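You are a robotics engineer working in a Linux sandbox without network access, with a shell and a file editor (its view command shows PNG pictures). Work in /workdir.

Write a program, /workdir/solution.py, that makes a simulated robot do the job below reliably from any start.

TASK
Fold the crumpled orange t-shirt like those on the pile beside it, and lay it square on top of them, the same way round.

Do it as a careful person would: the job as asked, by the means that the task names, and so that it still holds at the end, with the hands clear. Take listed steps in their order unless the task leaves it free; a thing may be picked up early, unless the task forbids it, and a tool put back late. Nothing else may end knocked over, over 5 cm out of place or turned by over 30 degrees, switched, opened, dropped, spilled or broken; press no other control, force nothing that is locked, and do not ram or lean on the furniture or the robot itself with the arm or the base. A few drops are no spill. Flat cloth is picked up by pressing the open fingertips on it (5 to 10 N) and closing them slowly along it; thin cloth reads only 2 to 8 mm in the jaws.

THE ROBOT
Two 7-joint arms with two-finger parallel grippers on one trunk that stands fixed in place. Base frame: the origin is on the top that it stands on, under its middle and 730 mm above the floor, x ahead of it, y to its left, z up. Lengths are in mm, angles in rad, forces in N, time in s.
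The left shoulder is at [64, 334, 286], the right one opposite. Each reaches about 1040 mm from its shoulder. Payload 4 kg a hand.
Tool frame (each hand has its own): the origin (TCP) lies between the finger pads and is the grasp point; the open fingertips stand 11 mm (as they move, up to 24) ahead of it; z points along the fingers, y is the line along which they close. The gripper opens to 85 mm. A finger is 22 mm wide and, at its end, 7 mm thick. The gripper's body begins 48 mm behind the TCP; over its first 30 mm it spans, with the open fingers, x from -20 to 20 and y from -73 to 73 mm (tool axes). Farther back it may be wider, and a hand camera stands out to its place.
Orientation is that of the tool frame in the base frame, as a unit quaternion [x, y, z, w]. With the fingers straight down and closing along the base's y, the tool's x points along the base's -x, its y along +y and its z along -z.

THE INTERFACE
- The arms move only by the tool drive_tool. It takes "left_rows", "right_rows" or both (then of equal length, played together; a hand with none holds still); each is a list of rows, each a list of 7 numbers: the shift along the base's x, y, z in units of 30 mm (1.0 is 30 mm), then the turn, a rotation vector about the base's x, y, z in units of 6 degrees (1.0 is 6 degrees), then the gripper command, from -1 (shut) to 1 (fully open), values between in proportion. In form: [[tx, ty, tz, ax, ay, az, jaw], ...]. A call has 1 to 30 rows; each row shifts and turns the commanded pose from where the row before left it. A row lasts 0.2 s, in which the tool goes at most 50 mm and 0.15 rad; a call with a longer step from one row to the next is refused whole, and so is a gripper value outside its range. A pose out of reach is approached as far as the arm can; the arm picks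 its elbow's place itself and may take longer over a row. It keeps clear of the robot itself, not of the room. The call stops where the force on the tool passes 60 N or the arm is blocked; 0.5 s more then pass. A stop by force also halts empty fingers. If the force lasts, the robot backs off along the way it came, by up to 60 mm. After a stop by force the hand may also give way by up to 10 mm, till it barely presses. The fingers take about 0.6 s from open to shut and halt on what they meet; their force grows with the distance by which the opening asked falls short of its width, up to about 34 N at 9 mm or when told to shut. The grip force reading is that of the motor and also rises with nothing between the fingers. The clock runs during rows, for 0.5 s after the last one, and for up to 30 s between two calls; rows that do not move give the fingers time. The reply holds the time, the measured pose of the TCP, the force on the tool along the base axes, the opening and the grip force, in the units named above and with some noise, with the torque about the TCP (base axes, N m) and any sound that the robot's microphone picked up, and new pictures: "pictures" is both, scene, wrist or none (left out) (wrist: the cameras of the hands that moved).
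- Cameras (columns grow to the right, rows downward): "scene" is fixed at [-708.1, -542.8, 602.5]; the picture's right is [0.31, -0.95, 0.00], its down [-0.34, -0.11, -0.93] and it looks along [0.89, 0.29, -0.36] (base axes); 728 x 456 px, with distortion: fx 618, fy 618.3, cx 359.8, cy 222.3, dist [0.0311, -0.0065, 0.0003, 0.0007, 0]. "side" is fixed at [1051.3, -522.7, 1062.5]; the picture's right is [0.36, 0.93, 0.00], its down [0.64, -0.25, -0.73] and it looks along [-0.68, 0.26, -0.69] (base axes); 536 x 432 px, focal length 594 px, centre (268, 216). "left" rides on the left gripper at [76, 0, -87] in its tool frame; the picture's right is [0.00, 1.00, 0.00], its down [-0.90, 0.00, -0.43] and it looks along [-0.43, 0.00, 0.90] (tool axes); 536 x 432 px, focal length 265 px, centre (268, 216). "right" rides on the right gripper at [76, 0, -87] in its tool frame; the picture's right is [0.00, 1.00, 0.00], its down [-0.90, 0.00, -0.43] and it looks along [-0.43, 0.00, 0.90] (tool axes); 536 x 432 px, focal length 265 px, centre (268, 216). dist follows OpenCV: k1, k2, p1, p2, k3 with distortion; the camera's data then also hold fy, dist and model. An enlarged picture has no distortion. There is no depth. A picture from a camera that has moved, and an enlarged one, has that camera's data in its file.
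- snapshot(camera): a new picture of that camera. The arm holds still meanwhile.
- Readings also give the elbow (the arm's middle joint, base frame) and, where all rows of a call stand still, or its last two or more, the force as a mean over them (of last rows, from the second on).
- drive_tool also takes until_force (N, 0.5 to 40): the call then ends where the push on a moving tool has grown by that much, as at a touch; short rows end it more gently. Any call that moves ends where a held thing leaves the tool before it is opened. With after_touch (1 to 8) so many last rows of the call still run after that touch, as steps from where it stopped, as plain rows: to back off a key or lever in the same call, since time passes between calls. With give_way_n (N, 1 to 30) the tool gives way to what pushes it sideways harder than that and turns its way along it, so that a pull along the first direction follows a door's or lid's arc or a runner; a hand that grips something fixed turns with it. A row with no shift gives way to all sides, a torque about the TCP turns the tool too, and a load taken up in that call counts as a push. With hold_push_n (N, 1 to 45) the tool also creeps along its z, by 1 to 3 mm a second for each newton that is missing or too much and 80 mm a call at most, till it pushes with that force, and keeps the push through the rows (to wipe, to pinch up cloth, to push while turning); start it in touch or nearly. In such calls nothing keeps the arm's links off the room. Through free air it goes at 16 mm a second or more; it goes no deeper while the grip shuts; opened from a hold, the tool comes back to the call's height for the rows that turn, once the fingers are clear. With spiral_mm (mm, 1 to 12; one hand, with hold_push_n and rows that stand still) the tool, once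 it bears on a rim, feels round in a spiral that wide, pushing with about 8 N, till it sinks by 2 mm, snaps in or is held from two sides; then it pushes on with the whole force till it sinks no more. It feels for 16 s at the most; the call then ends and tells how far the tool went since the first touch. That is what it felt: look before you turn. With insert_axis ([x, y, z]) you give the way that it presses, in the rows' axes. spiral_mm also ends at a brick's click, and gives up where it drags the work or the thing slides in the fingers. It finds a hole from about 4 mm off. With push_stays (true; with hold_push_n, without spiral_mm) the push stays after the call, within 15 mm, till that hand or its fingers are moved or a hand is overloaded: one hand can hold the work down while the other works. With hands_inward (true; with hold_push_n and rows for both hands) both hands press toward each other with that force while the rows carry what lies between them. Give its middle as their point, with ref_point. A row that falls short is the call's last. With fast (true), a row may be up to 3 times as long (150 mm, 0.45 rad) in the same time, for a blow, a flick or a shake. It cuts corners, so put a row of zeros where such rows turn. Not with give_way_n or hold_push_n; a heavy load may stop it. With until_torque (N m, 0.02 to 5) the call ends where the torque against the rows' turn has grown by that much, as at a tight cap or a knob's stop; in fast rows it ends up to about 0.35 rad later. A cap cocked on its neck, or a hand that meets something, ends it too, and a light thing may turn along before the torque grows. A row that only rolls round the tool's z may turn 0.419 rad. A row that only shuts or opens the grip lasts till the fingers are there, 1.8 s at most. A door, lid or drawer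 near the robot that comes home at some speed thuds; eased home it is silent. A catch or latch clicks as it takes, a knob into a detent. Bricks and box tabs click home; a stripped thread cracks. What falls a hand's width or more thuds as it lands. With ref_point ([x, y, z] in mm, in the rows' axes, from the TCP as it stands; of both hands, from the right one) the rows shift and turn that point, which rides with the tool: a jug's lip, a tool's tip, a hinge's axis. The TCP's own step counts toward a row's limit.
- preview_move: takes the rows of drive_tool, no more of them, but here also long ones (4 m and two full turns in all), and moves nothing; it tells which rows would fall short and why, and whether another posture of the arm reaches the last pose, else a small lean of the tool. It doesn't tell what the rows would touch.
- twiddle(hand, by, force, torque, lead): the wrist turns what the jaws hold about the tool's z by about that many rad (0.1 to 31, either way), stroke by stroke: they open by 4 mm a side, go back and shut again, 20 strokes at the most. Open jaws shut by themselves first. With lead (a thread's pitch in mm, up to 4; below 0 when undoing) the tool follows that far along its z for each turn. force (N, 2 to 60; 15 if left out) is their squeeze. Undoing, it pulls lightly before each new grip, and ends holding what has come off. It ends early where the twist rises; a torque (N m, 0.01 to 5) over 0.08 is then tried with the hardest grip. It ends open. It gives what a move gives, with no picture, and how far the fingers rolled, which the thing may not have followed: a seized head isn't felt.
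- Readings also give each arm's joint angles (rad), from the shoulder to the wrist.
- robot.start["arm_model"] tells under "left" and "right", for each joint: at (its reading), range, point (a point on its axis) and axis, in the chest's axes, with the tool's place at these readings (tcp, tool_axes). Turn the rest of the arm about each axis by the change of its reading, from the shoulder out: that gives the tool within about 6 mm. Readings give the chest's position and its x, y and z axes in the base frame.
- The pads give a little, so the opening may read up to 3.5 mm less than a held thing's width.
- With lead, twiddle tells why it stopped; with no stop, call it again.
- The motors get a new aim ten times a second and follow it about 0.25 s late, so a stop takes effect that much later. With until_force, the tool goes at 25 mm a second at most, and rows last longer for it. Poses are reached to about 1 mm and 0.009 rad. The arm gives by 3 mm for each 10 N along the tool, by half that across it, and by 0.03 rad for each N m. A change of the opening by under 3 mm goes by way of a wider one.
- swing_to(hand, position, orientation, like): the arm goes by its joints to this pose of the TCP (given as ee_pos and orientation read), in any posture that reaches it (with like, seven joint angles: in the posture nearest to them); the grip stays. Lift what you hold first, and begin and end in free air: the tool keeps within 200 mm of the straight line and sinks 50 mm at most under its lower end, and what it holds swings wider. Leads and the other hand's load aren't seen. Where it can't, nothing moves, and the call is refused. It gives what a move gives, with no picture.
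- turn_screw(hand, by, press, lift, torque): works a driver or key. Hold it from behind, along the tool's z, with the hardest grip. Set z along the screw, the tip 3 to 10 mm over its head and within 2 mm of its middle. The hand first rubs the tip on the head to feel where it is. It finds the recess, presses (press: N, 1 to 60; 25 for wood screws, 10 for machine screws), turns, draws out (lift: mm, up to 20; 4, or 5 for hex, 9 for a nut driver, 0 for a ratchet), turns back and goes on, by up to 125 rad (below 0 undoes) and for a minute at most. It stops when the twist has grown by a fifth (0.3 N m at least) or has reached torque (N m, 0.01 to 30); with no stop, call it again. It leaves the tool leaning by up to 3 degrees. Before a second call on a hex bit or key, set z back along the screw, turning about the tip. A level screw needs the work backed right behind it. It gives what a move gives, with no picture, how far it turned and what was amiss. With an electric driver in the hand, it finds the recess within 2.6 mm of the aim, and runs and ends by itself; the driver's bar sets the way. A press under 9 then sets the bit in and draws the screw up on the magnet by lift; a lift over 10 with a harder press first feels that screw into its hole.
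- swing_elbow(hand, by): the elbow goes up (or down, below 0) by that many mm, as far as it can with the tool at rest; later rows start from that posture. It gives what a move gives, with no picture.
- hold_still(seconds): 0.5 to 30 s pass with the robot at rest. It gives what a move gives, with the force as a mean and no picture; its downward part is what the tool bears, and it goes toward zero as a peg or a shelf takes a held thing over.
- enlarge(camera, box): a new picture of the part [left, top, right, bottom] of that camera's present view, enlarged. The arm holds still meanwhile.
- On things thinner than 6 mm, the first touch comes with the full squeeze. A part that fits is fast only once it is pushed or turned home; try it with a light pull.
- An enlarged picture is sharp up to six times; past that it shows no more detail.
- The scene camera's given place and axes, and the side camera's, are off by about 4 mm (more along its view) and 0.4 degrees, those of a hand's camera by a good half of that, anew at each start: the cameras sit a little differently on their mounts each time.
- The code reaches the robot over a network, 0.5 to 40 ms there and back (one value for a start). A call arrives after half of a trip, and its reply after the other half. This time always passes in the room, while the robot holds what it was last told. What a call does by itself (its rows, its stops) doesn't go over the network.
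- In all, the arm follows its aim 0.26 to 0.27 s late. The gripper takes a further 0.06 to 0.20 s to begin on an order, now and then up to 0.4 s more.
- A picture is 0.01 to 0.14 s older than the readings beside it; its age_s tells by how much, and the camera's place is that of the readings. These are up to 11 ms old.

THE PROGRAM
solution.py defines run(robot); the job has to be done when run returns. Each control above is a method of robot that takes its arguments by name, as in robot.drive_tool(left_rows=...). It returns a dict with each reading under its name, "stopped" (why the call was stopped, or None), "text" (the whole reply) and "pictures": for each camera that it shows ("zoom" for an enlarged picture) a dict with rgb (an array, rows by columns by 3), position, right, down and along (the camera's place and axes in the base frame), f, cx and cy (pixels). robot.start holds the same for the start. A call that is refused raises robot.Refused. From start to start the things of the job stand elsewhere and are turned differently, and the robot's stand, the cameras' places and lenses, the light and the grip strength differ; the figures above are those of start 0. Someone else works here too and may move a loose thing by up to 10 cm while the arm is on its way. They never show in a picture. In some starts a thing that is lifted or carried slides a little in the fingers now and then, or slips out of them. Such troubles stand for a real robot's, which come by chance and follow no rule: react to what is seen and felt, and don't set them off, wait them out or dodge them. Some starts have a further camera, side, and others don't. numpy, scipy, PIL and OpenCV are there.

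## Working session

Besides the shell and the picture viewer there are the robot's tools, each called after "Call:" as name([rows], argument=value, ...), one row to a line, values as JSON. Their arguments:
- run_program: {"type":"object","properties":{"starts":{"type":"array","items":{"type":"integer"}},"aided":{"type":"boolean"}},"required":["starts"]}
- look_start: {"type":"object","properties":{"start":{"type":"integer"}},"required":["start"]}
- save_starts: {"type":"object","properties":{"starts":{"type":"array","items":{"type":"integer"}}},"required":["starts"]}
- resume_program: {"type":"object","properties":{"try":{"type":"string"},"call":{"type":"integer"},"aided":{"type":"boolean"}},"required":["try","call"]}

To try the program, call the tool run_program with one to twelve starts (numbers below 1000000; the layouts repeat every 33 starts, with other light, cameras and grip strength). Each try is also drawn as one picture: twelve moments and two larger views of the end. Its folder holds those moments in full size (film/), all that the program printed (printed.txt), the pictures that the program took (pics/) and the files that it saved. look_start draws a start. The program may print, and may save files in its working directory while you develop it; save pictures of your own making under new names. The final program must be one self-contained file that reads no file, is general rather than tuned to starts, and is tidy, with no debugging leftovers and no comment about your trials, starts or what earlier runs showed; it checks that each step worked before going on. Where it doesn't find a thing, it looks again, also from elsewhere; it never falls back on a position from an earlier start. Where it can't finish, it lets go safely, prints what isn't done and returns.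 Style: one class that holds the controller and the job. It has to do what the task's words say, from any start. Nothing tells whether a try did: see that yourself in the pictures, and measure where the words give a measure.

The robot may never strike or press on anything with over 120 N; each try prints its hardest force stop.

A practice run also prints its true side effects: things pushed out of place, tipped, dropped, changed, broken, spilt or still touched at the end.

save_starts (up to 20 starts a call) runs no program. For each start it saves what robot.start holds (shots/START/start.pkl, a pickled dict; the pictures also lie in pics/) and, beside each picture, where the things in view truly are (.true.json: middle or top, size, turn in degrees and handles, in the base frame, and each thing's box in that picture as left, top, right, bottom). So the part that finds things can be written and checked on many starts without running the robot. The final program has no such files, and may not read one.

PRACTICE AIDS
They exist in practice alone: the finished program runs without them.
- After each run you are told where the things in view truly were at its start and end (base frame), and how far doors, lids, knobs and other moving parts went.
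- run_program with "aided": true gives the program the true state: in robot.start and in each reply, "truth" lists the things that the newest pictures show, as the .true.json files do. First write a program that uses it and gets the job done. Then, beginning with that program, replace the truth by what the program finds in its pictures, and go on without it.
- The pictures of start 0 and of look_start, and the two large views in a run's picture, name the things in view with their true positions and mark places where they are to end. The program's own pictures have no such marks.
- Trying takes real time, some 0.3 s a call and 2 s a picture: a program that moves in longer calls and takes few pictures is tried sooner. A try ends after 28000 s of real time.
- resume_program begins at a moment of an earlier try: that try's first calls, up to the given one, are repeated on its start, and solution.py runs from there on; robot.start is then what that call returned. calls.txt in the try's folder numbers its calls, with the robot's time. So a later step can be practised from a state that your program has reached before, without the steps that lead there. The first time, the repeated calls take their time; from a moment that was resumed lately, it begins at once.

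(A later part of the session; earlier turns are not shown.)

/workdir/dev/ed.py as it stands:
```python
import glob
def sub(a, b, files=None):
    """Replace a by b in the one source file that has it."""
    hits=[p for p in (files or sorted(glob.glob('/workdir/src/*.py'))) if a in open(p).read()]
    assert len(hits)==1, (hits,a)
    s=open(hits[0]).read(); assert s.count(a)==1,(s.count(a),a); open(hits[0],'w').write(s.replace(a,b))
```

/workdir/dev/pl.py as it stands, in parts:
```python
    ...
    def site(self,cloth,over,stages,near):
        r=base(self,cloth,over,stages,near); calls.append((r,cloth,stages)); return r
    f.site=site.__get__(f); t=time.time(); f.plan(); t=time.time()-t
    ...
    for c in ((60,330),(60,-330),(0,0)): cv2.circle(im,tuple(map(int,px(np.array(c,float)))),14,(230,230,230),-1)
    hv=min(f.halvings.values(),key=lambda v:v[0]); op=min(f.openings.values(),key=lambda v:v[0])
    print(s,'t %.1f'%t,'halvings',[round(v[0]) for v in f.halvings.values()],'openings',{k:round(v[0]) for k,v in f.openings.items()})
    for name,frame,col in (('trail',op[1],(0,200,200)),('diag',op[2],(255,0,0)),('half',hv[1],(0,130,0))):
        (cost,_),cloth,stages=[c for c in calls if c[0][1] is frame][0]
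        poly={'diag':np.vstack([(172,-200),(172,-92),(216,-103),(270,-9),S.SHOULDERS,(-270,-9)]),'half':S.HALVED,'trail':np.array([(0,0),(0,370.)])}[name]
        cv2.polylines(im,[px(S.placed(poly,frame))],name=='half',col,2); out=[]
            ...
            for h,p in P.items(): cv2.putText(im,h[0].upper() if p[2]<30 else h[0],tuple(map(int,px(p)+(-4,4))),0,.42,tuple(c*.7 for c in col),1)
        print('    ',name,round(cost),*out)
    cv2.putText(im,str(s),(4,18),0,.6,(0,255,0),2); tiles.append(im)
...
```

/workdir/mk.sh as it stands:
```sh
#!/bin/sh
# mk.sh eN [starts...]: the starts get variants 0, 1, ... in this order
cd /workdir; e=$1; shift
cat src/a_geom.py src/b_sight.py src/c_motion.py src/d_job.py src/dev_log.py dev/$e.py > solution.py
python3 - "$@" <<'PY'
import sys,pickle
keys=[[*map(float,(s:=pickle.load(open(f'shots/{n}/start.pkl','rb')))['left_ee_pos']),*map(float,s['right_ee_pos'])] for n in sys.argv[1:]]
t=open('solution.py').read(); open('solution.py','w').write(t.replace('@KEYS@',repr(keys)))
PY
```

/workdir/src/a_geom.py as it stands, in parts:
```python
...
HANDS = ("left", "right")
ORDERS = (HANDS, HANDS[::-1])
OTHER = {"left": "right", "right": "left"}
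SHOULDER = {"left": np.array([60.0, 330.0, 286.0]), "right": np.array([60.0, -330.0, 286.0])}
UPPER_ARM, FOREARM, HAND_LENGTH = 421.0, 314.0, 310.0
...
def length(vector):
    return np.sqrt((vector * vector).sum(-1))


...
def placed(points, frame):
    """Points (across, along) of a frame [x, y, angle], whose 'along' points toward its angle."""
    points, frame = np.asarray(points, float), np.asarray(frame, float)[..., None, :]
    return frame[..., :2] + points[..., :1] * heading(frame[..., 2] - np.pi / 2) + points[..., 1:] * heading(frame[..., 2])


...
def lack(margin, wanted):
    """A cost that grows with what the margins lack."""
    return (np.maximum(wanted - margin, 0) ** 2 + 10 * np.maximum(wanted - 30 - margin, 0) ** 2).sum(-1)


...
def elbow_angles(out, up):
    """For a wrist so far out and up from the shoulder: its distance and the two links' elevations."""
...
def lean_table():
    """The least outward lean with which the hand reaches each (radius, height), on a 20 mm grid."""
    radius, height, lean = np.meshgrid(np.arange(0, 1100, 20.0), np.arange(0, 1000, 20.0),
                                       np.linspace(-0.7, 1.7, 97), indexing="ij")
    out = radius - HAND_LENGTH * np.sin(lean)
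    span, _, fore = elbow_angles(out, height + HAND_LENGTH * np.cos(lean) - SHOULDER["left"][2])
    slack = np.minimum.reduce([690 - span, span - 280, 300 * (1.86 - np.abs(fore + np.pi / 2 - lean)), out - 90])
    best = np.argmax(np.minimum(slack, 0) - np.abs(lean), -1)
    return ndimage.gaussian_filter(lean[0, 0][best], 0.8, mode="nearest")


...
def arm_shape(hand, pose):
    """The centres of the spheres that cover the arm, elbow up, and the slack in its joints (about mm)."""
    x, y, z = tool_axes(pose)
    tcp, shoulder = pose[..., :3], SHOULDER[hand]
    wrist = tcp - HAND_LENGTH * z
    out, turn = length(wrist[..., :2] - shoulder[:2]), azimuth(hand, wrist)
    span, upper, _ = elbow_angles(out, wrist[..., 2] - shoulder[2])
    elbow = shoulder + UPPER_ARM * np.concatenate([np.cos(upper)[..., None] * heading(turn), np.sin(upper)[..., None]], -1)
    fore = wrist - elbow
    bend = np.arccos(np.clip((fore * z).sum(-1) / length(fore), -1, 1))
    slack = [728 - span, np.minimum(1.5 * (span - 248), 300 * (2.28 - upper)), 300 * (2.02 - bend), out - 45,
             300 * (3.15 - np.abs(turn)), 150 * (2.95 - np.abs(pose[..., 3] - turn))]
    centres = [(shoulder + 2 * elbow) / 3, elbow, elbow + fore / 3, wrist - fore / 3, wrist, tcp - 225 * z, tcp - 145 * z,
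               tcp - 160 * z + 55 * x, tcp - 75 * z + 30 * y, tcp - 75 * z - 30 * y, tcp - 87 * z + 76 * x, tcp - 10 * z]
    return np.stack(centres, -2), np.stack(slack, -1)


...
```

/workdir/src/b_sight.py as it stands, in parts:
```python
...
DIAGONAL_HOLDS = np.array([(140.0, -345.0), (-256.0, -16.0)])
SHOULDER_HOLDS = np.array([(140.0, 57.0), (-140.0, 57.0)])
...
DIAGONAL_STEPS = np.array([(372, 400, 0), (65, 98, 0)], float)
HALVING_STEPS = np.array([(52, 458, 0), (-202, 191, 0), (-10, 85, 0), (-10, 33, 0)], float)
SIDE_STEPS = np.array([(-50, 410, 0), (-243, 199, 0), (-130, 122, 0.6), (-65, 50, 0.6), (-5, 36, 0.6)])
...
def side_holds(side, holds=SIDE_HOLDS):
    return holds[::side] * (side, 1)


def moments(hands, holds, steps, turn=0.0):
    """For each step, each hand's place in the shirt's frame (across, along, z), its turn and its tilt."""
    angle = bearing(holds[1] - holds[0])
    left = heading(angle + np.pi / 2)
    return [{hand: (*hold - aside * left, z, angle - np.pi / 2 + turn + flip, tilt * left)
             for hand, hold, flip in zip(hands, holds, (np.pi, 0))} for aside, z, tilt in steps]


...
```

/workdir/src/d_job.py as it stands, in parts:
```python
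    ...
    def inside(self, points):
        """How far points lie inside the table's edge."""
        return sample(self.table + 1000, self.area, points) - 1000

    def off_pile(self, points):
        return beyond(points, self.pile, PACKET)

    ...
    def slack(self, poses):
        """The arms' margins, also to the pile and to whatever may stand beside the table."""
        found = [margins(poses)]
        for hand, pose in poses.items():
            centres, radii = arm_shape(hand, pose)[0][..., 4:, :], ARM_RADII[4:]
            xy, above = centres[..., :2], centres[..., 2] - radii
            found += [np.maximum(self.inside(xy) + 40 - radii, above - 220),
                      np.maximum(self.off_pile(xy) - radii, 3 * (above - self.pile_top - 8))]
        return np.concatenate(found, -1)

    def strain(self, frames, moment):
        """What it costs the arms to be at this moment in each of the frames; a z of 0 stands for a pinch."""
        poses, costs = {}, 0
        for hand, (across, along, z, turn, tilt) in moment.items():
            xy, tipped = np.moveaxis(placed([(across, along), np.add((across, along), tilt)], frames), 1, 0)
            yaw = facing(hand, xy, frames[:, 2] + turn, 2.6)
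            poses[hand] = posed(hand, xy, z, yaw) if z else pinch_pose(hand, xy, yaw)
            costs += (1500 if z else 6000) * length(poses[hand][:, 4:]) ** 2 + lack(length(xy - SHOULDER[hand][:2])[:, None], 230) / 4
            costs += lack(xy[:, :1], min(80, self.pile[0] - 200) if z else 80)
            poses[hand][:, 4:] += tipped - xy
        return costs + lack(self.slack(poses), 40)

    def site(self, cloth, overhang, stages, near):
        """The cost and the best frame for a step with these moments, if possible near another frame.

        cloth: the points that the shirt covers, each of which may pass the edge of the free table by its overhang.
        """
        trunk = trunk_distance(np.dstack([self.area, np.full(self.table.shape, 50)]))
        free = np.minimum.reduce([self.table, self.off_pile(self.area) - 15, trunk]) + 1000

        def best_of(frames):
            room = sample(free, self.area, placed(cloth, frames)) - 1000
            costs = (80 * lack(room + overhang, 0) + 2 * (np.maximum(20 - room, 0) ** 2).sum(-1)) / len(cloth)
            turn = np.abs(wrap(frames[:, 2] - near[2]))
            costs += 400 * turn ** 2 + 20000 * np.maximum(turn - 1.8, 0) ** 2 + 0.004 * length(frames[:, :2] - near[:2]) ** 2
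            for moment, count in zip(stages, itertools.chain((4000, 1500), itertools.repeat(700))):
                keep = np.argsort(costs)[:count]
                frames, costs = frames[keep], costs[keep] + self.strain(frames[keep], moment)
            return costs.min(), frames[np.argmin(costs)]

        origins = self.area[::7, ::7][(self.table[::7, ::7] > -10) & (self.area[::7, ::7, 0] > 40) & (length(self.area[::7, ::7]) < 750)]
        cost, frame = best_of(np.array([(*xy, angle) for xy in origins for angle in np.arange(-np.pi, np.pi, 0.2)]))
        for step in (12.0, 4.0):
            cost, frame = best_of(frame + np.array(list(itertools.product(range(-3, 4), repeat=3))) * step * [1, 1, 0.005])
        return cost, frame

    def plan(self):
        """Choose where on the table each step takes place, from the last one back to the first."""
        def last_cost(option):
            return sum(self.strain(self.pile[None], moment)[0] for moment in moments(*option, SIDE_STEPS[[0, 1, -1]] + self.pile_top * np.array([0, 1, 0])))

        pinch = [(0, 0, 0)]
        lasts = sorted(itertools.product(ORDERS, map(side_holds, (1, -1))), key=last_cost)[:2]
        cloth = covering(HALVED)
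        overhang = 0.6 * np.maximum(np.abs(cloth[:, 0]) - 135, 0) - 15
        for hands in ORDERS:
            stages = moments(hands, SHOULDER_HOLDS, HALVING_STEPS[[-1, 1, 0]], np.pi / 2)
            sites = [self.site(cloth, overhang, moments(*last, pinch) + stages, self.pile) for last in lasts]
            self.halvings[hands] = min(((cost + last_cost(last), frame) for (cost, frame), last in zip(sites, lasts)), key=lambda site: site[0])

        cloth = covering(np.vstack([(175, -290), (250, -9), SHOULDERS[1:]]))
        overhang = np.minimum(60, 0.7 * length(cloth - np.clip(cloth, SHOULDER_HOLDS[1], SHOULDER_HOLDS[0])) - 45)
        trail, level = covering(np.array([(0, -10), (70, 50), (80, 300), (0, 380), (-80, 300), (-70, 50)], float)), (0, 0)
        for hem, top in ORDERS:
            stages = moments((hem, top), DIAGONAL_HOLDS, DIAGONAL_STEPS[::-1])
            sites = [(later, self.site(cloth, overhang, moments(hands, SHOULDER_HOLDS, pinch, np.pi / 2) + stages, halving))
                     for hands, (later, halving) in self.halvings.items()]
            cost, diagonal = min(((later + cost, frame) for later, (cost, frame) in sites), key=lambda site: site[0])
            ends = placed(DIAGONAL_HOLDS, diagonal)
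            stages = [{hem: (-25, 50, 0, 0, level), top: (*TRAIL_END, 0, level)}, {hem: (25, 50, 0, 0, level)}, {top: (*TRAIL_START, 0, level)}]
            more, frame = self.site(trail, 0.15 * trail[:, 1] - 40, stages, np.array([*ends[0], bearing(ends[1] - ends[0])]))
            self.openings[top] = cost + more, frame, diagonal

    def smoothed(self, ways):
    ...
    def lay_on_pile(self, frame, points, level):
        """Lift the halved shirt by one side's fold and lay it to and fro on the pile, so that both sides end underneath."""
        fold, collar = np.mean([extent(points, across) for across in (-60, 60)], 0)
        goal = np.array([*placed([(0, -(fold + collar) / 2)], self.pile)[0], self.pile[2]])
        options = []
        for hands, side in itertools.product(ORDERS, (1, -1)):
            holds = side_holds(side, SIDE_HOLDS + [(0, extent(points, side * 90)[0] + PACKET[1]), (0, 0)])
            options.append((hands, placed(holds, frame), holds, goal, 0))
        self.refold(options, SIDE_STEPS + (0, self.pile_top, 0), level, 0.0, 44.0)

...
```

```bash
cd /workdir && mkdir -p old/src015 && cp src/*.py old/src015/ && python3 - <<'E'
import sys; sys.path.insert(0,'dev')
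from ed import *
# upper arm should not lean far back
sub("""    span, _, fore = elbow_angles(out, height + HAND_LENGTH * np.cos(lean) - SHOULDER["left"][2])
    slack = np.minimum.reduce([690 - span, span - 280, 300 * (1.86 - np.abs(fore + np.pi / 2 - lean)), out - 90])
""","""    span, upper, fore = elbow_angles(out, height + HAND_LENGTH * np.cos(lean) - SHOULDER["left"][2])
    slack = np.minimum.reduce([690 - span, span - 280, 300 * (1.86 - np.abs(fore + np.pi / 2 - lean)), out - 90, 100 * (1.75 - upper)])
""")
sub("np.minimum(1.5 * (span - 248), 300 * (2.28 - upper))","np.minimum(1.5 * (span - 248), 130 * (2.08 - upper))")
sub(""" + lack(length(xy - SHOULDER[hand][:2])[:, None], 230) / 4
""","\n")
sub("""            found += [np.maximum(self.inside(xy) + 40 - radii, above - 220),
""","""            inside = self.inside(xy) - radii
            found += [np.minimum(np.maximum(inside + 40, above - 220), np.maximum(inside + 130, above - 430)),
""")
sub("""        free = np.minimum.reduce([self.table, self.off_pile(self.area) - 15, trunk]) + 1000
""","""        free = np.minimum.reduce([self.table, np.maximum(self.off_pile(self.area) - 15, -50), trunk]) + 1000
""")
sub("""        for hem, top in ORDERS:
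            stages = moments((hem, top), DIAGONAL_HOLDS, DIAGONAL_STEPS[::-1])
            sites = [(later, self.site(cloth, overhang, moments(hands, SHOULDER_HOLDS, pinch, np.pi / 2) + stages, halving))
                     for hands, (later, halving) in self.halvings.items()]
            cost, diagonal = min(((later + cost, frame) for later, (cost, frame) in sites), key=lambda site: site[0])
            ends = placed(DIAGONAL_HOLDS, diagonal)
""","""        for hem, top in ORDERS:
            sites = []
            for (hands, (later, halving)), side in itertools.product(self.halvings.items(), SIDES):
                stages = (moments(hands, SHOULDER_HOLDS[::side], pinch, np.pi / 2)
                          + moments((hem, top)[::side], side_holds(side, DIAGONAL_HOLDS), DIAGONAL_STEPS[::-1]))
                cost, frame = self.site(cloth * (side, 1), overhang, stages, halving + (0, 0, np.pi * (side < 0)))
                sites.append((later + cost, frame, side))
            cost, diagonal, side = min(sites, key=lambda site: site[0])
            ends = placed(DIAGONAL_HOLDS * (side, 1), diagonal)
""")
sub("self.openings[top] = cost + more, frame, diagonal","self.openings[top] = cost + more, frame, diagonal, side")
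sub("""ORDERS = (HANDS, HANDS[::-1])
""","""ORDERS, SIDES = (HANDS, HANDS[::-1]), (1, -1)
""")
sub("map(side_holds, (1, -1))","map(side_holds, SIDES)")
sub("itertools.product(ORDERS, (1, -1))","itertools.product(ORDERS, SIDES)")
sub("[(52, 458, 0), (-202, 191, 0)","[(110, 456, 0), (-202, 191, 0)")
s=open('dev/pl.py').read()
s=s.replace("hv=min(f.halvings.values(),key=lambda v:v[0]); op=min(f.openings.values(),key=lambda v:v[0])",
"op=min(f.openings.values(),key=lambda v:v[0]); near=[c for c in calls if c[0][1] is op[2]][0][3]; hv=[v for v in f.halvings.values() if (v[1][:2]==near[:2]).all()][0]")
s=s.replace("calls.append((r,cloth,stages))","calls.append((r,cloth,stages,near))").replace("(cost,_),cloth,stages=","(cost,_),cloth,stages,_=")
s=s.replace("S.SHOULDERS,(-270,-9)]),","S.SHOULDERS,(-270,-9)])*(op[3],1),").replace("{k:round(v[0]) for k,v in f.openings.items()}","{k:(round(v[0]),v[3]) for k,v in f.openings.items()}")
s=s.replace("print('    ',name,round(cost),*out)","print('    ',name,round(cost),frame.round(1),*out)")
open('dev/pl.py','w').write(s)
E
./mk.sh e11; python3 dev/pl.py 27 17 0 24 2 4 11 19 29 3 1 23
```

```text
27 t 4.2 halvings [8040, 13069] openings {'right': (13698, -1), 'left': (17146, 1)}
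     trail 421 [159.  -32.   -1.3] 3(m43@61 l0.0) 0(m39@14 l0.0) 244(m49@1 l0.4)
     diag 5238 [ 197.  -239.    -0.7] 3363(m8@61 l0.5) 661(m28@35 l0.6) 249(m28@53 l0.0)
     half 6331 [ 259.  -192.    -2.6] 378(m23@77 l0.0) 103(m31@14 l0.2) 382(m20@68 l0.0) 2457(m20@46 l0.1)
17 t 4.1 halvings [5544, 8628] openings {'right': (8884, -1), 'left': (10837, 1)}
     trail 342 [197.   -2.   -1.4] 4(m41@61 l0.1) 0(m40@14 l0.0) 232(m52@2 l0.4)
     diag 2998 [ 228.  -285.    -0.7] 1458(m22@61 l0.4) 385(m29@35 l0.4) 444(m22@53 l0.0)
     half 3441 [ 271.  -212.    -2.7] 143(m30@78 l0.0) 45(m52@19 l0.2) 6(m37@68 l0.0) 1119(m20@19 l0.1)
0 t 4.2 halvings [17060, 23951] openings {'right': (26033, -1), 'left': (39572, 1)}
     trail 1175 [158.  -33.   -1.3] 3(m40@61 l0.0) 0(m39@14 l0.0) 245(m49@1 l0.4)
     diag 7798 [170.   84.   -0.7] 670(m24@32 l0.0) 2760(m13@35 l0.7) 2501(m9@68 l0.0)
     half 15094 [ 252.  -185.    -2.5] 1143(m11@77 l0.0) 1888(m15@68 l0.1) 1006(m10@68 l0.0) 6395(m6@46 l0.1)
24 t 4.0 halvings [60028, 41914] openings {'right': (60723, -1), 'left': (73052, 1)}
     trail 1004 [202.  -25.   -1.6] 310(m30@61 l0.3) 9(m36@14 l0.0) 235(m52@2 l0.4)
     diag 17805 [ 260.  -150.    -1.3] 7186(m7@32 l0.0) 3588(m4@70 l0.6) 1598(m8@53 l0.3)
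     half 30697 [ 228.  -126.     0.7] 14346(m-8@40 l0.3) 1400(m16@52 l0.0) 8635(m21@52 l0.1) 0(m62@2 l0.0)
2 t 4.1 halvings [4370, 4716] openings {'right': (5725, -1), 'left': (11321, 1)}
     trail 440 [197.   45.   -1.1] 0(m63@19 l0.0) 0(m39@14 l0.0) 243(m53@0 l0.4)
     diag 916 [279.  -99.   -0.4] 250(m45@54 l0.2) 374(m37@54 l0.4) 104(m29@53 l0.0)
     half 1357 [ 275.  -103.     2.9] 0(m71@15 l0.0) 273(m31@60 l0.4) 159(m30@54 l0.0) 396(m21@19 l0.1)
4 t 4.5 halvings [2308, 3301] openings {'right': (2864, -1), 'left': (5752, -1)}
     trail 327 [154.   -2.   -0.9] 0(m57@14 l0.0) 0(m39@14 l0.0) 234(m52@2 l0.4)
     diag 229 [ 353.  -103.    -0.1] 0(m43@60 l0.0) 23(m39@54 l0.1) 40(m37@54 l0.1)
     half 667 [357.  -87.   -2.9] 24(m35@43 l0.0) 0(m42@60 l0.0) 100(m30@70 l0.0) 23(m36@19 l0.1)
11 t 4.7 halvings [2749, 3955] openings {'right': (3174, -1), 'left': (3510, -1)}
     trail 322 [154.   -2.   -0.9] 0(m57@14 l0.0) 0(m39@14 l0.0) 234(m52@2 l0.4)
     diag 103 [ 357.  -103.    -0.1] 0(m42@60 l0.0) 18(m40@54 l0.1) 41(m41@0 l0.2)
     half 549 [396. -83.  -3.] 20(m35@43 l0.0) 0(m40@60 l0.0) 0(m62@5 l0.0) 5(m40@19 l0.1)
19 t 5.1 halvings [6263, 7045] openings {'right': (6574, -1), 'left': (7904, 1)}
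     trail 288 [213.   42.   -1.4] 1(m46@19 l0.0) 0(m40@14 l0.0) 245(m53@0 l0.4)
     diag 23 [ 396.  -165.    -0.5] 0(m61@62 l0.0) 1(m61@23 l0.0) 5(m39@70 l0.1)
     half 490 [ 450.  -131.     2.6] 0(m40@77 l0.0) 0(m83@19 l0.0) 60(m41@0 l0.2) 0(m45@19 l0.0)
29 t 5.2 halvings [4595, 5317] openings {'right': (5070, -1), 'left': (6221, 1)}
     trail 320 [197.   45.   -1.1] 0(m63@19 l0.0) 0(m39@14 l0.0) 243(m53@0 l0.4)
     diag 156 [ 369.  -122.    -0.4] 2(m38@62 l0.0) 49(m52@19 l0.2) 6(m41@0 l0.1)
     half 374 [411.  -41.    2.4] 17(m35@43 l0.0) 0(m74@53 l0.0) 4(m43@0 l0.1) 0(m74@19 l0.0)
3 t 5.1 halvings [7556, 8351] openings {'right': (7913, -1), 'left': (9299, 1)}
     trail 308 [216.   61.   -1.4] 1(m45@19 l0.0) 0(m40@14 l0.0) 260(m47@0 l0.4)
     diag 49 [ 411.  -142.    -0.6] 0(m110@62 l0.0) 0(m64@19 l0.0) 10(m41@0 l0.1)
     half 627 [ 493.  -130.     2.7] 0(m40@78 l0.0) 0(m142@19 l0.0) 103(m41@0 l0.3) 0(m52@19 l0.0)
1 t 4.7 halvings [33714, 34586] openings {'right': (35084, 1), 'left': (34988, -1)}
     trail 370 [337.   -6.    1.3] 0(m93@19 l0.0) 0(m141@22 l0.0) 277(m44@0 l0.4)
     diag 31 [368.  244.    2.1] 0(m97@11 l0.0) 0(m40@67 l0.0) 1(m44@1 l0.0)
     half 1771 [321. 173.  -1.] 0(m67@19 l0.0) 0(m75@23 l0.0) 6(m37@40 l0.0) 14(m44@18 l0.1)
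23 t 4.7 halvings [42988, 43451] openings {'right': (44140, 1), 'left': (43847, -1)}
     trail 447 [225.  -79.    0.8] 0(m89@15 l0.0) 0(m128@15 l0.0) 285(m43@0 l0.4)
     diag 412 [411.   91.    1.7] 1(m40@18 l0.0) 16(m42@52 l0.1) 0(m39@34 l0.0)
     half 839 [373.  162.   -2.4] 17(m35@43 l0.0) 79(m52@1 l0.2) 37(m41@18 l0.2) 12(m37@1 l0.1)
```

View /workdir/dev/o.png

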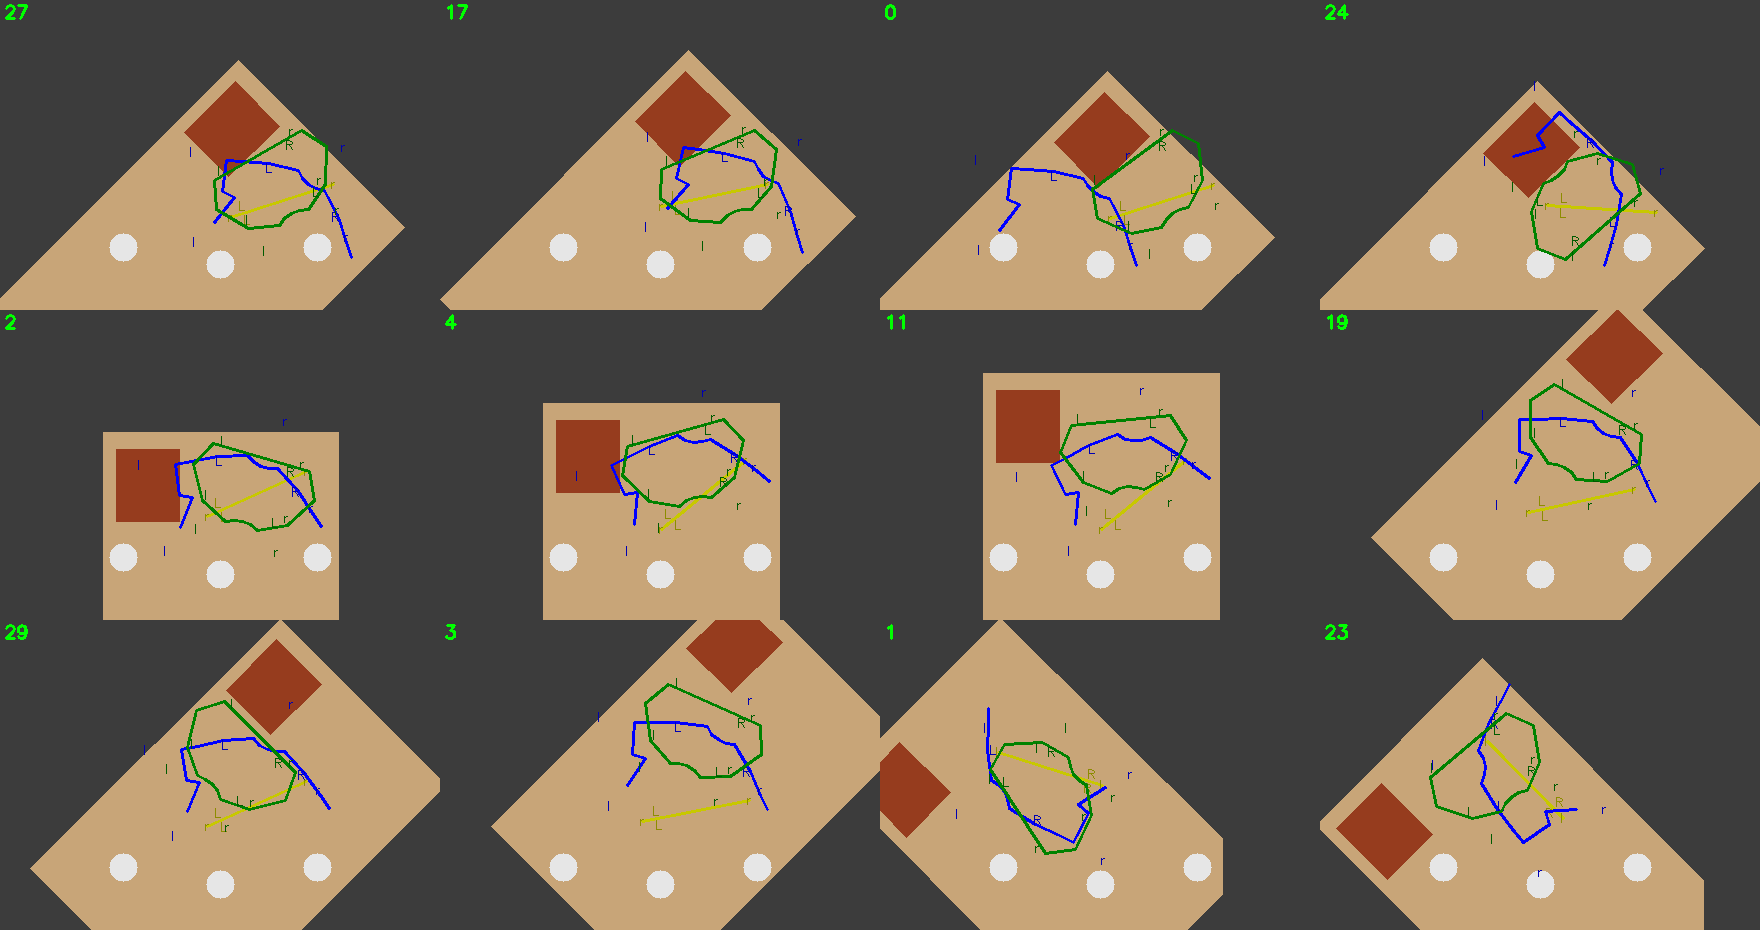

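```bash
cd /workdir; ls; wc -l src/*.py dev/*.py; cat mk.sh; cat src/a_geom.py
```

```text
dev
mk.sh
old
pics
runs
shots
solution.py
src
start0
   286 src/a_geom.py
   210 src/b_sight.py
   123 src/c_motion.py
   397 src/d_job.py
   111 src/dev_log.py
    13 dev/e1.py
    18 dev/e10.py
    26 dev/e11.py
    26 dev/e2.py
    32 dev/e3.py
    78 dev/e4.py
   217 dev/e5.py
   231 dev/e6.py
    68 dev/e7.py
    60 dev/e8.py
    81 dev/e9.py
     6 dev/ed.py
    12 dev/geo.py
    26 dev/hv.py
    19 dev/lay.py
    20 dev/lg.py
    55 dev/lib0.py
    10 dev/m.py
   218 dev/mock.py
    17 dev/mont.py
    22 dev/mos.py
    11 dev/pin.py
    40 dev/pl.py
    14 dev/pole.py
    16 dev/q.py
    10 dev/raw.py
    36 dev/render.py
    44 dev/ri.py
    15 dev/rm.py
    14 dev/sc.py
    43 dev/sh.py
   576 dev/sol007.py
   704 dev/sol010.py
    34 dev/st.py
    10 dev/t1.py
    23 dev/t10.py
    21 dev/t11.py
    25 dev/t2.py
    11 dev/t3.py
    19 dev/t4.py
    33 dev/t5.py
    64 dev/t6.py
    26 dev/t7.py
    17 dev/t8.py
    31 dev/t9.py
    12 dev/tr.py
    11 dev/v1.py
    13 dev/wt.py
  4255 total
#!/bin/sh
# mk.sh eN [starts...]: the starts get variants 0, 1, ... in this order
cd /workdir; e=$1; shift
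cat src/a_geom.py src/b_sight.py src/c_motion.py src/d_job.py src/dev_log.py dev/$e.py > solution.py
python3 - "$@" <<'PY'
import sys,pickle
keys=[[*map(float,(s:=pickle.load(open(f'shots/{n}/start.pkl','rb')))['left_ee_pos']),*map(float,s['right_ee_pos'])] for n in sys.argv[1:]]
t=open('solution.py').read(); open('solution.py','w').write(t.replace('@KEYS@',repr(keys)))
PY
"""Spread a crumpled t-shirt, fold it like those on the pile and lay it on top of them."""
import itertools

import cv2
import numpy as np
from scipy import ndimage, optimize
from scipy.spatial.transform import Rotation

# A hand's pose is [x, y, z, yaw, lean x, lean y]: with no lean the fingers point down, the tool's x
# (the camera's side) points along yaw, and the lean tips the fingers that many rad toward x and y.
HANDS = ("left", "right")
ORDERS, SIDES = (HANDS, HANDS[::-1]), (1, -1)
OTHER = {"left": "right", "right": "left"}
SHOULDER = {"left": np.array([60.0, 330.0, 286.0]), "right": np.array([60.0, -330.0, 286.0])}
UPPER_ARM, FOREARM, HAND_LENGTH = 421.0, 314.0, 310.0
PINCH_HEIGHT, RELEASE_HEIGHT, TEST_LIFT, CAMERA_PITCH = 21.0, 33.0, 55.0, 0.445
UP, TWIST = np.eye(6)[2:4]
# The fixed parts of the robot as capsules (end, end, radius): mast, head, mast plate, arm columns.
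TRUNK = [((0, 0, 90), (-160, 0, 800), 24), ((-120, -70, 850), (-120, 70, 850), 75), ((-80, 0, 60), (50, 0, 60), 50),
         ((60, 330, 0), (60, 330, 290), 50), ((60, -330, 0), (60, -330, 290), 50)]
ARM_RADII = np.array([50, 55, 45, 45, 50, 48, 48, 45, 36, 36, 28, 22], float)
NUDGE = np.array([1, 1, 1, 1 / 150, 1 / 250, 1 / 250])
# The way of two hands that carry the cloth has so many steps to its site, and so many in each leg there.
TRANSIT, LEG = 24, 10


def wrap(angle):
    return (angle + np.pi) % (2 * np.pi) - np.pi


def heading(angle):
    return np.stack([np.cos(angle), np.sin(angle)], -1)


def bearing(vector):
    return np.arctan2(vector[..., 1], vector[..., 0])


def length(vector):
    return np.sqrt((vector * vector).sum(-1))


def blend(a, b, share):
    """Points between a and b, one row for each share."""
    return np.asarray(a, float) + np.multiply.outer(share, np.asarray(b, float) - a)


def placed(points, frame):
    """Points (across, along) of a frame [x, y, angle], whose 'along' points toward its angle."""
    points, frame = np.asarray(points, float), np.asarray(frame, float)[..., None, :]
    return frame[..., :2] + points[..., :1] * heading(frame[..., 2] - np.pi / 2) + points[..., 1:] * heading(frame[..., 2])


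def local(points, frame):
    """The inverse of placed, for one frame."""
    return (np.asarray(points, float) - frame[:2]) @ heading(frame[2] - np.array([np.pi / 2, 0])).T


def lack(margin, wanted):
    """A cost that grows with what the margins lack."""
    return (np.maximum(wanted - margin, 0) ** 2 + 10 * np.maximum(wanted - 30 - margin, 0) ** 2).sum(-1)


def tool_axes(pose):
    yaw, lx, ly = pose[..., 3], pose[..., 4], pose[..., 5]
    lean = np.hypot(lx, ly)
    sine, versine = np.sinc(lean / np.pi), -0.5 * np.sinc(lean / (2 * np.pi)) ** 2
    share = np.cos(yaw) * lx + np.sin(yaw) * ly
    x = np.stack([np.cos(yaw) + share * versine * lx, np.sin(yaw) + share * versine * ly, share * sine], -1)
    z = np.stack([lx * sine, ly * sine, -np.cos(lean)], -1)
    return x, np.cross(z, x), z


def rotation(pose):
    return Rotation.from_matrix(np.stack(tool_axes(pose), -1))


def azimuth(hand, point):
    """The direction of a point from the arm's column; the cut lies on the arm's outer rear side."""
    side = np.sign(SHOULDER[hand][1])
    return wrap(bearing(point[..., :2] - SHOULDER[hand][:2]) + 0.6 * side) - 0.6 * side


def elbow_angles(out, up):
    """For a wrist so far out and up from the shoulder: its distance and the two links' elevations."""
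    span = np.hypot(out, up)
    d = np.clip(span, 120.0, UPPER_ARM + FOREARM - 0.1)
    rise = np.arctan2(up, out)
    upper = rise + np.arccos((UPPER_ARM ** 2 + d * d - FOREARM ** 2) / (2 * UPPER_ARM * d))
    fore = rise - np.arccos((FOREARM ** 2 + d * d - UPPER_ARM ** 2) / (2 * FOREARM * d))
    return span, upper, fore


def lean_table():
    """The least outward lean with which the hand reaches each (radius, height), on a 20 mm grid."""
    radius, height, lean = np.meshgrid(np.arange(0, 1100, 20.0), np.arange(0, 1000, 20.0),
                                       np.linspace(-0.7, 1.7, 97), indexing="ij")
    out = radius - HAND_LENGTH * np.sin(lean)
    span, upper, fore = elbow_angles(out, height + HAND_LENGTH * np.cos(lean) - SHOULDER["left"][2])
    slack = np.minimum.reduce([690 - span, span - 280, 300 * (1.86 - np.abs(fore + np.pi / 2 - lean)), out - 90, 100 * (1.75 - upper)])
    best = np.argmax(np.minimum(slack, 0) - np.abs(lean), -1)
    return ndimage.gaussian_filter(lean[0, 0][best], 0.8, mode="nearest")


LEAN_TABLE = lean_table()


def reach_lean(hand, point):
    radius = length(point[..., :2] - SHOULDER[hand][:2])
    lean = ndimage.map_coordinates(LEAN_TABLE, [radius.ravel() / 20, point[..., 2].ravel() / 20], order=1, mode="nearest")
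    return lean.reshape(radius.shape)[..., None] * heading(azimuth(hand, point))


def posed(hand, xy, z, yaw=None):
    """The pose at a place that leans no more than it has to; without a yaw the camera faces outward."""
    xy = np.asarray(xy, float)
    point = np.concatenate([xy, np.broadcast_to(z, xy.shape[:-1])[..., None]], -1)
    yaw = azimuth(hand, point) if yaw is None else np.broadcast_to(yaw, xy.shape[:-1])
    return np.concatenate([point, np.asarray(yaw)[..., None], reach_lean(hand, point)], -1)


def facing(hand, xy, yaw, limit=np.pi / 2):
    """A yaw, or its opposite where it would twist the wrist beyond the limit."""
    outward = azimuth(hand, np.asarray(xy, float))
    twist = wrap(yaw - outward)
    return outward + twist - np.pi * np.sign(twist) * (np.abs(twist) > limit)


def grip_yaw(hand, xy, yaw, later, turn):
    """A yaw or its opposite, whichever suits the wrist both here and, after a turn, at a later place."""
    middle = (azimuth(hand, xy) + azimuth(hand, later) - turn) / 2
    return middle + wrap(2 * (yaw - middle)) / 2


def pinch_pose(hand, xy, yaw, top=0.0):
    """The pose with both fingertips pressed on a level surface, so the hand may lean only along its yaw."""
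    pose = posed(hand, xy, top + PINCH_HEIGHT, yaw)
    ahead = heading(pose[..., 3])
    share = (pose[..., 4:] * ahead).sum(-1)
    lean = np.clip(length(pose[..., 4:]) ** 2 * share / (share ** 2 + 1e-3), -0.5, 0.5)[..., None]
    rise = PINCH_HEIGHT * (np.cos(lean) - 1) + 9 * np.abs(np.sin(lean))
    return np.concatenate([pose[..., :2] - 10 * lean * ahead, pose[..., 2:3] + rise, pose[..., 3:4], lean * ahead], -1)


def arm_shape(hand, pose):
    """The centres of the spheres that cover the arm, elbow up, and the slack in its joints (about mm)."""
    x, y, z = tool_axes(pose)
    tcp, shoulder = pose[..., :3], SHOULDER[hand]
    wrist = tcp - HAND_LENGTH * z
    out, turn = length(wrist[..., :2] - shoulder[:2]), azimuth(hand, wrist)
    span, upper, _ = elbow_angles(out, wrist[..., 2] - shoulder[2])
    elbow = shoulder + UPPER_ARM * np.concatenate([np.cos(upper)[..., None] * heading(turn), np.sin(upper)[..., None]], -1)
    fore = wrist - elbow
    bend = np.arccos(np.clip((fore * z).sum(-1) / length(fore), -1, 1))
    slack = [728 - span, np.minimum(1.5 * (span - 248), 130 * (2.08 - upper)), 300 * (2.02 - bend), out - 45,
             300 * (3.15 - np.abs(turn)), 150 * (2.95 - np.abs(pose[..., 3] - turn))]
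    centres = [(shoulder + 2 * elbow) / 3, elbow, elbow + fore / 3, wrist - fore / 3, wrist, tcp - 225 * z, tcp - 145 * z,
               tcp - 160 * z + 55 * x, tcp - 75 * z + 30 * y, tcp - 75 * z - 30 * y, tcp - 87 * z + 76 * x, tcp - 10 * z]
    return np.stack(centres, -2), np.stack(slack, -1)


def trunk_distance(points):
    nearest = np.inf
    for a, b, radius in TRUNK:
        offset, axis = points - a, np.subtract(b, a, dtype=float)
        along = np.clip(offset @ axis / (axis @ axis), 0, 1)
        nearest = np.minimum(nearest, length(offset - along[..., None] * axis) - radius)
    return nearest


def margins(poses):
    """How far (mm) one arm or both are from each joint limit, from the trunk and from each other."""
    found, spheres = [], []
    for hand, pose in poses.items():
        centres, slack = arm_shape(hand, pose)
        found += [slack, trunk_distance(centres) - ARM_RADII]
        spheres.append(centres)
    if len(spheres) == 2:
        found.append((length(spheres[0][..., None, :] - spheres[1][..., None, :, :]) - ARM_RADII).min(-1) - ARM_RADII)
    shape = found[-1].shape[:-1]
    return np.concatenate([np.broadcast_to(part, shape + part.shape[-1:]) for part in found], -1)


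def clearance(poses):
    return margins(poses).min(-1)


def led(hand, points, start, end, share):
    """A path through the points whose yaw and lean pass from those of start to those of end."""
    lean = reach_lean(hand, points)
    lean += blend(start[4:] - reach_lean(hand, start[:3]), end[4:] - reach_lean(hand, end[:3]), share)
    return np.column_stack([points, blend(start[3], end[3], share), lean])


def swung(hand, start, end):
    """A first guess at a way: round the arm's column, and drawn in where it has to pass the mast."""
    base, ends, share = SHOULDER[hand][:2], np.array([start, end]), np.linspace(0, 1, 31)
    first, last = azimuth(hand, ends)
    turn, radius, z = blend(first, last, share), blend(*length(ends[:, :2] - base), share), blend(start[2], end[2], share)
    mast = -2.0 * np.sign(base[1])
    if (first - mast) * (last - mast) < 0:
        middle = np.clip((mast - first) / (last - first), 0.35, 0.65)
        turn = np.interp(share, [0, middle, 1], [first, mast, last])
        pull = np.interp(share, [0, middle - 0.12, middle + 0.12, 1], [0, 1, 1, 0])
        radius += pull * (185 - radius)
        z += pull * (np.clip(z, 330, 590) - z)
    way = led(hand, np.column_stack([base + radius[:, None] * heading(turn), z]), start, end, share)
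    way[:, 3] = turn + blend(start[3] - first, end[3] - last, share)
    return way


def eased(ways, modes, harm, orders):
    """Bend the hands' ways by smooth waves of these orders, in each of the modes, so that they come to least harm."""
    lines = np.array(list(ways.values()))
    waves = np.sin(np.pi * np.outer(orders, np.linspace(0, 1, lines.shape[1]))) / np.maximum(orders, 1)[:, None]
    stiffness, nudges = np.tile(1 + 0.1 * orders ** 2, len(modes)), np.concatenate([0 * modes[:1], modes])

    def bent(bends):
        return lines + ((bends.reshape(len(modes), -1) @ waves)[:, None, :, None] * modes).sum(0)

    def cost(bends):
        harms = 10 * harm(dict(zip(ways, np.moveaxis(bent(bends) + nudges, 1, 0))))
        return harms[0].sum() + stiffness @ bends ** 2, ((harms[1:] - harms[0]) @ waves.T).ravel() + 2 * stiffness * bends

    best = optimize.minimize(cost, 0 * stiffness, jac=True, method="L-BFGS-B", options={"maxfun": 45, "ftol": 2e-3})
    return dict(zip(ways, bent(best.x)))


def cleared(starts, ways, floor=0.0):
    """The ways, bent so as to keep clear of the robot and, between their ends, above floor; and their least margin."""
    def harm(tried):
        total = lack(margins({**starts, **tried}), 30)
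        for hand, way in ways.items():
            climb = np.linspace(0, 2500, len(way))
            lowest = np.minimum(floor, np.minimum(way[0, 2] + climb, way[-1, 2] + climb[::-1]))
            total += 2 * np.maximum(lowest - tried[hand][..., 2], 0) ** 2
        return total

    ways = eased(ways, np.eye(6 * len(ways)).reshape(-1, len(ways), 1, 6) * NUDGE, harm, np.arange(1, 8))
    return ways, clearance({**starts, **ways}).min()


def route(starts, ends, floor):
    return cleared(starts, {hand: swung(hand, starts[hand], end) for hand, end in ends.items()}, floor)


def vantage(hand, target, z=380.0, ahead=130.0):
    """A pose from which the hand's camera looks down on a place, so far ahead of the picture's middle."""
    turn, far, height = azimuth(hand, target), length(target - SHOULDER[hand][:2]), z + 110
    radius = np.clip(far - ahead - 30, 170, 680)
    lean = min(CAMERA_PITCH + np.arctan2(far - radius - 30, height) - np.arctan2(ahead, height), np.arcsin(min(1, (radius - 90) / 310)))
    return outlook(hand, turn, radius, lean, z)


def outlook(hand, turn, radius, lean, z):
    """A pose so far from the arm's column, from which its camera looks out along turn."""
    return np.array([*SHOULDER[hand][:2] + radius * heading(turn), z, turn, *lean * heading(turn)])


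def bar_keys(frame, holds, steps, sag):
    """Keys [x, y, z, angle, span, tilt] for a bar between two holds, from steps (to its right, up, tilt to its left)."""
    first, second = placed(holds, frame)
    angle = bearing(second - first)
    return [[*(first + second) / 2 + aside * heading(angle - np.pi / 2), z, angle, length(second - first) - sag, tilt]
            for aside, z, tilt in steps]


def bar_ways(starts, transit, keys, turns=None):
    """The ways of two hands that carry a bar through the keys of the transit and then the others.

    Each hand keeps its turn to the bar, or takes the one given on the way to the first key.
    """
    first, second = starts.values()
    keys = np.array([[*(first + second)[:3] / 2, bearing(second - first), length((second - first)[:2]), 0], *transit, *keys])
    keys[:, 3] = np.unwrap(keys[::-1, 3])[::-1]
    marks = np.interp(np.arange(TRANSIT + 1 + LEG * (len(keys) - len(transit) - 1)),
                      [0, TRANSIT, TRANSIT + 10 * LEG], [0, len(transit), len(transit) + 10])
    bar = np.column_stack([np.interp(marks, np.arange(len(keys)), part) for part in keys.T])
    share, ways = np.minimum(marks, 1), {}
    for (hand, start), side in zip(starts.items(), (-0.5, 0.5)):
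        points = bar[:, :3] + side * np.column_stack([bar[:, 4:5] * heading(bar[:, 3]), (1 - share) * (second - first)[2]])
        ways[hand] = led(hand, points, start, posed(hand, points[-1, :2], points[-1, 2]), share)
        ways[hand][:, 4:] += bar[:, 5:] * heading(bar[:, 3] + np.pi / 2)
        turn = start[3] - bar[0, 3]
        ways[hand][:, 3] = bar[:, 3] + blend(turn, turns[hand] if turns else turn, share)
    return ways
```

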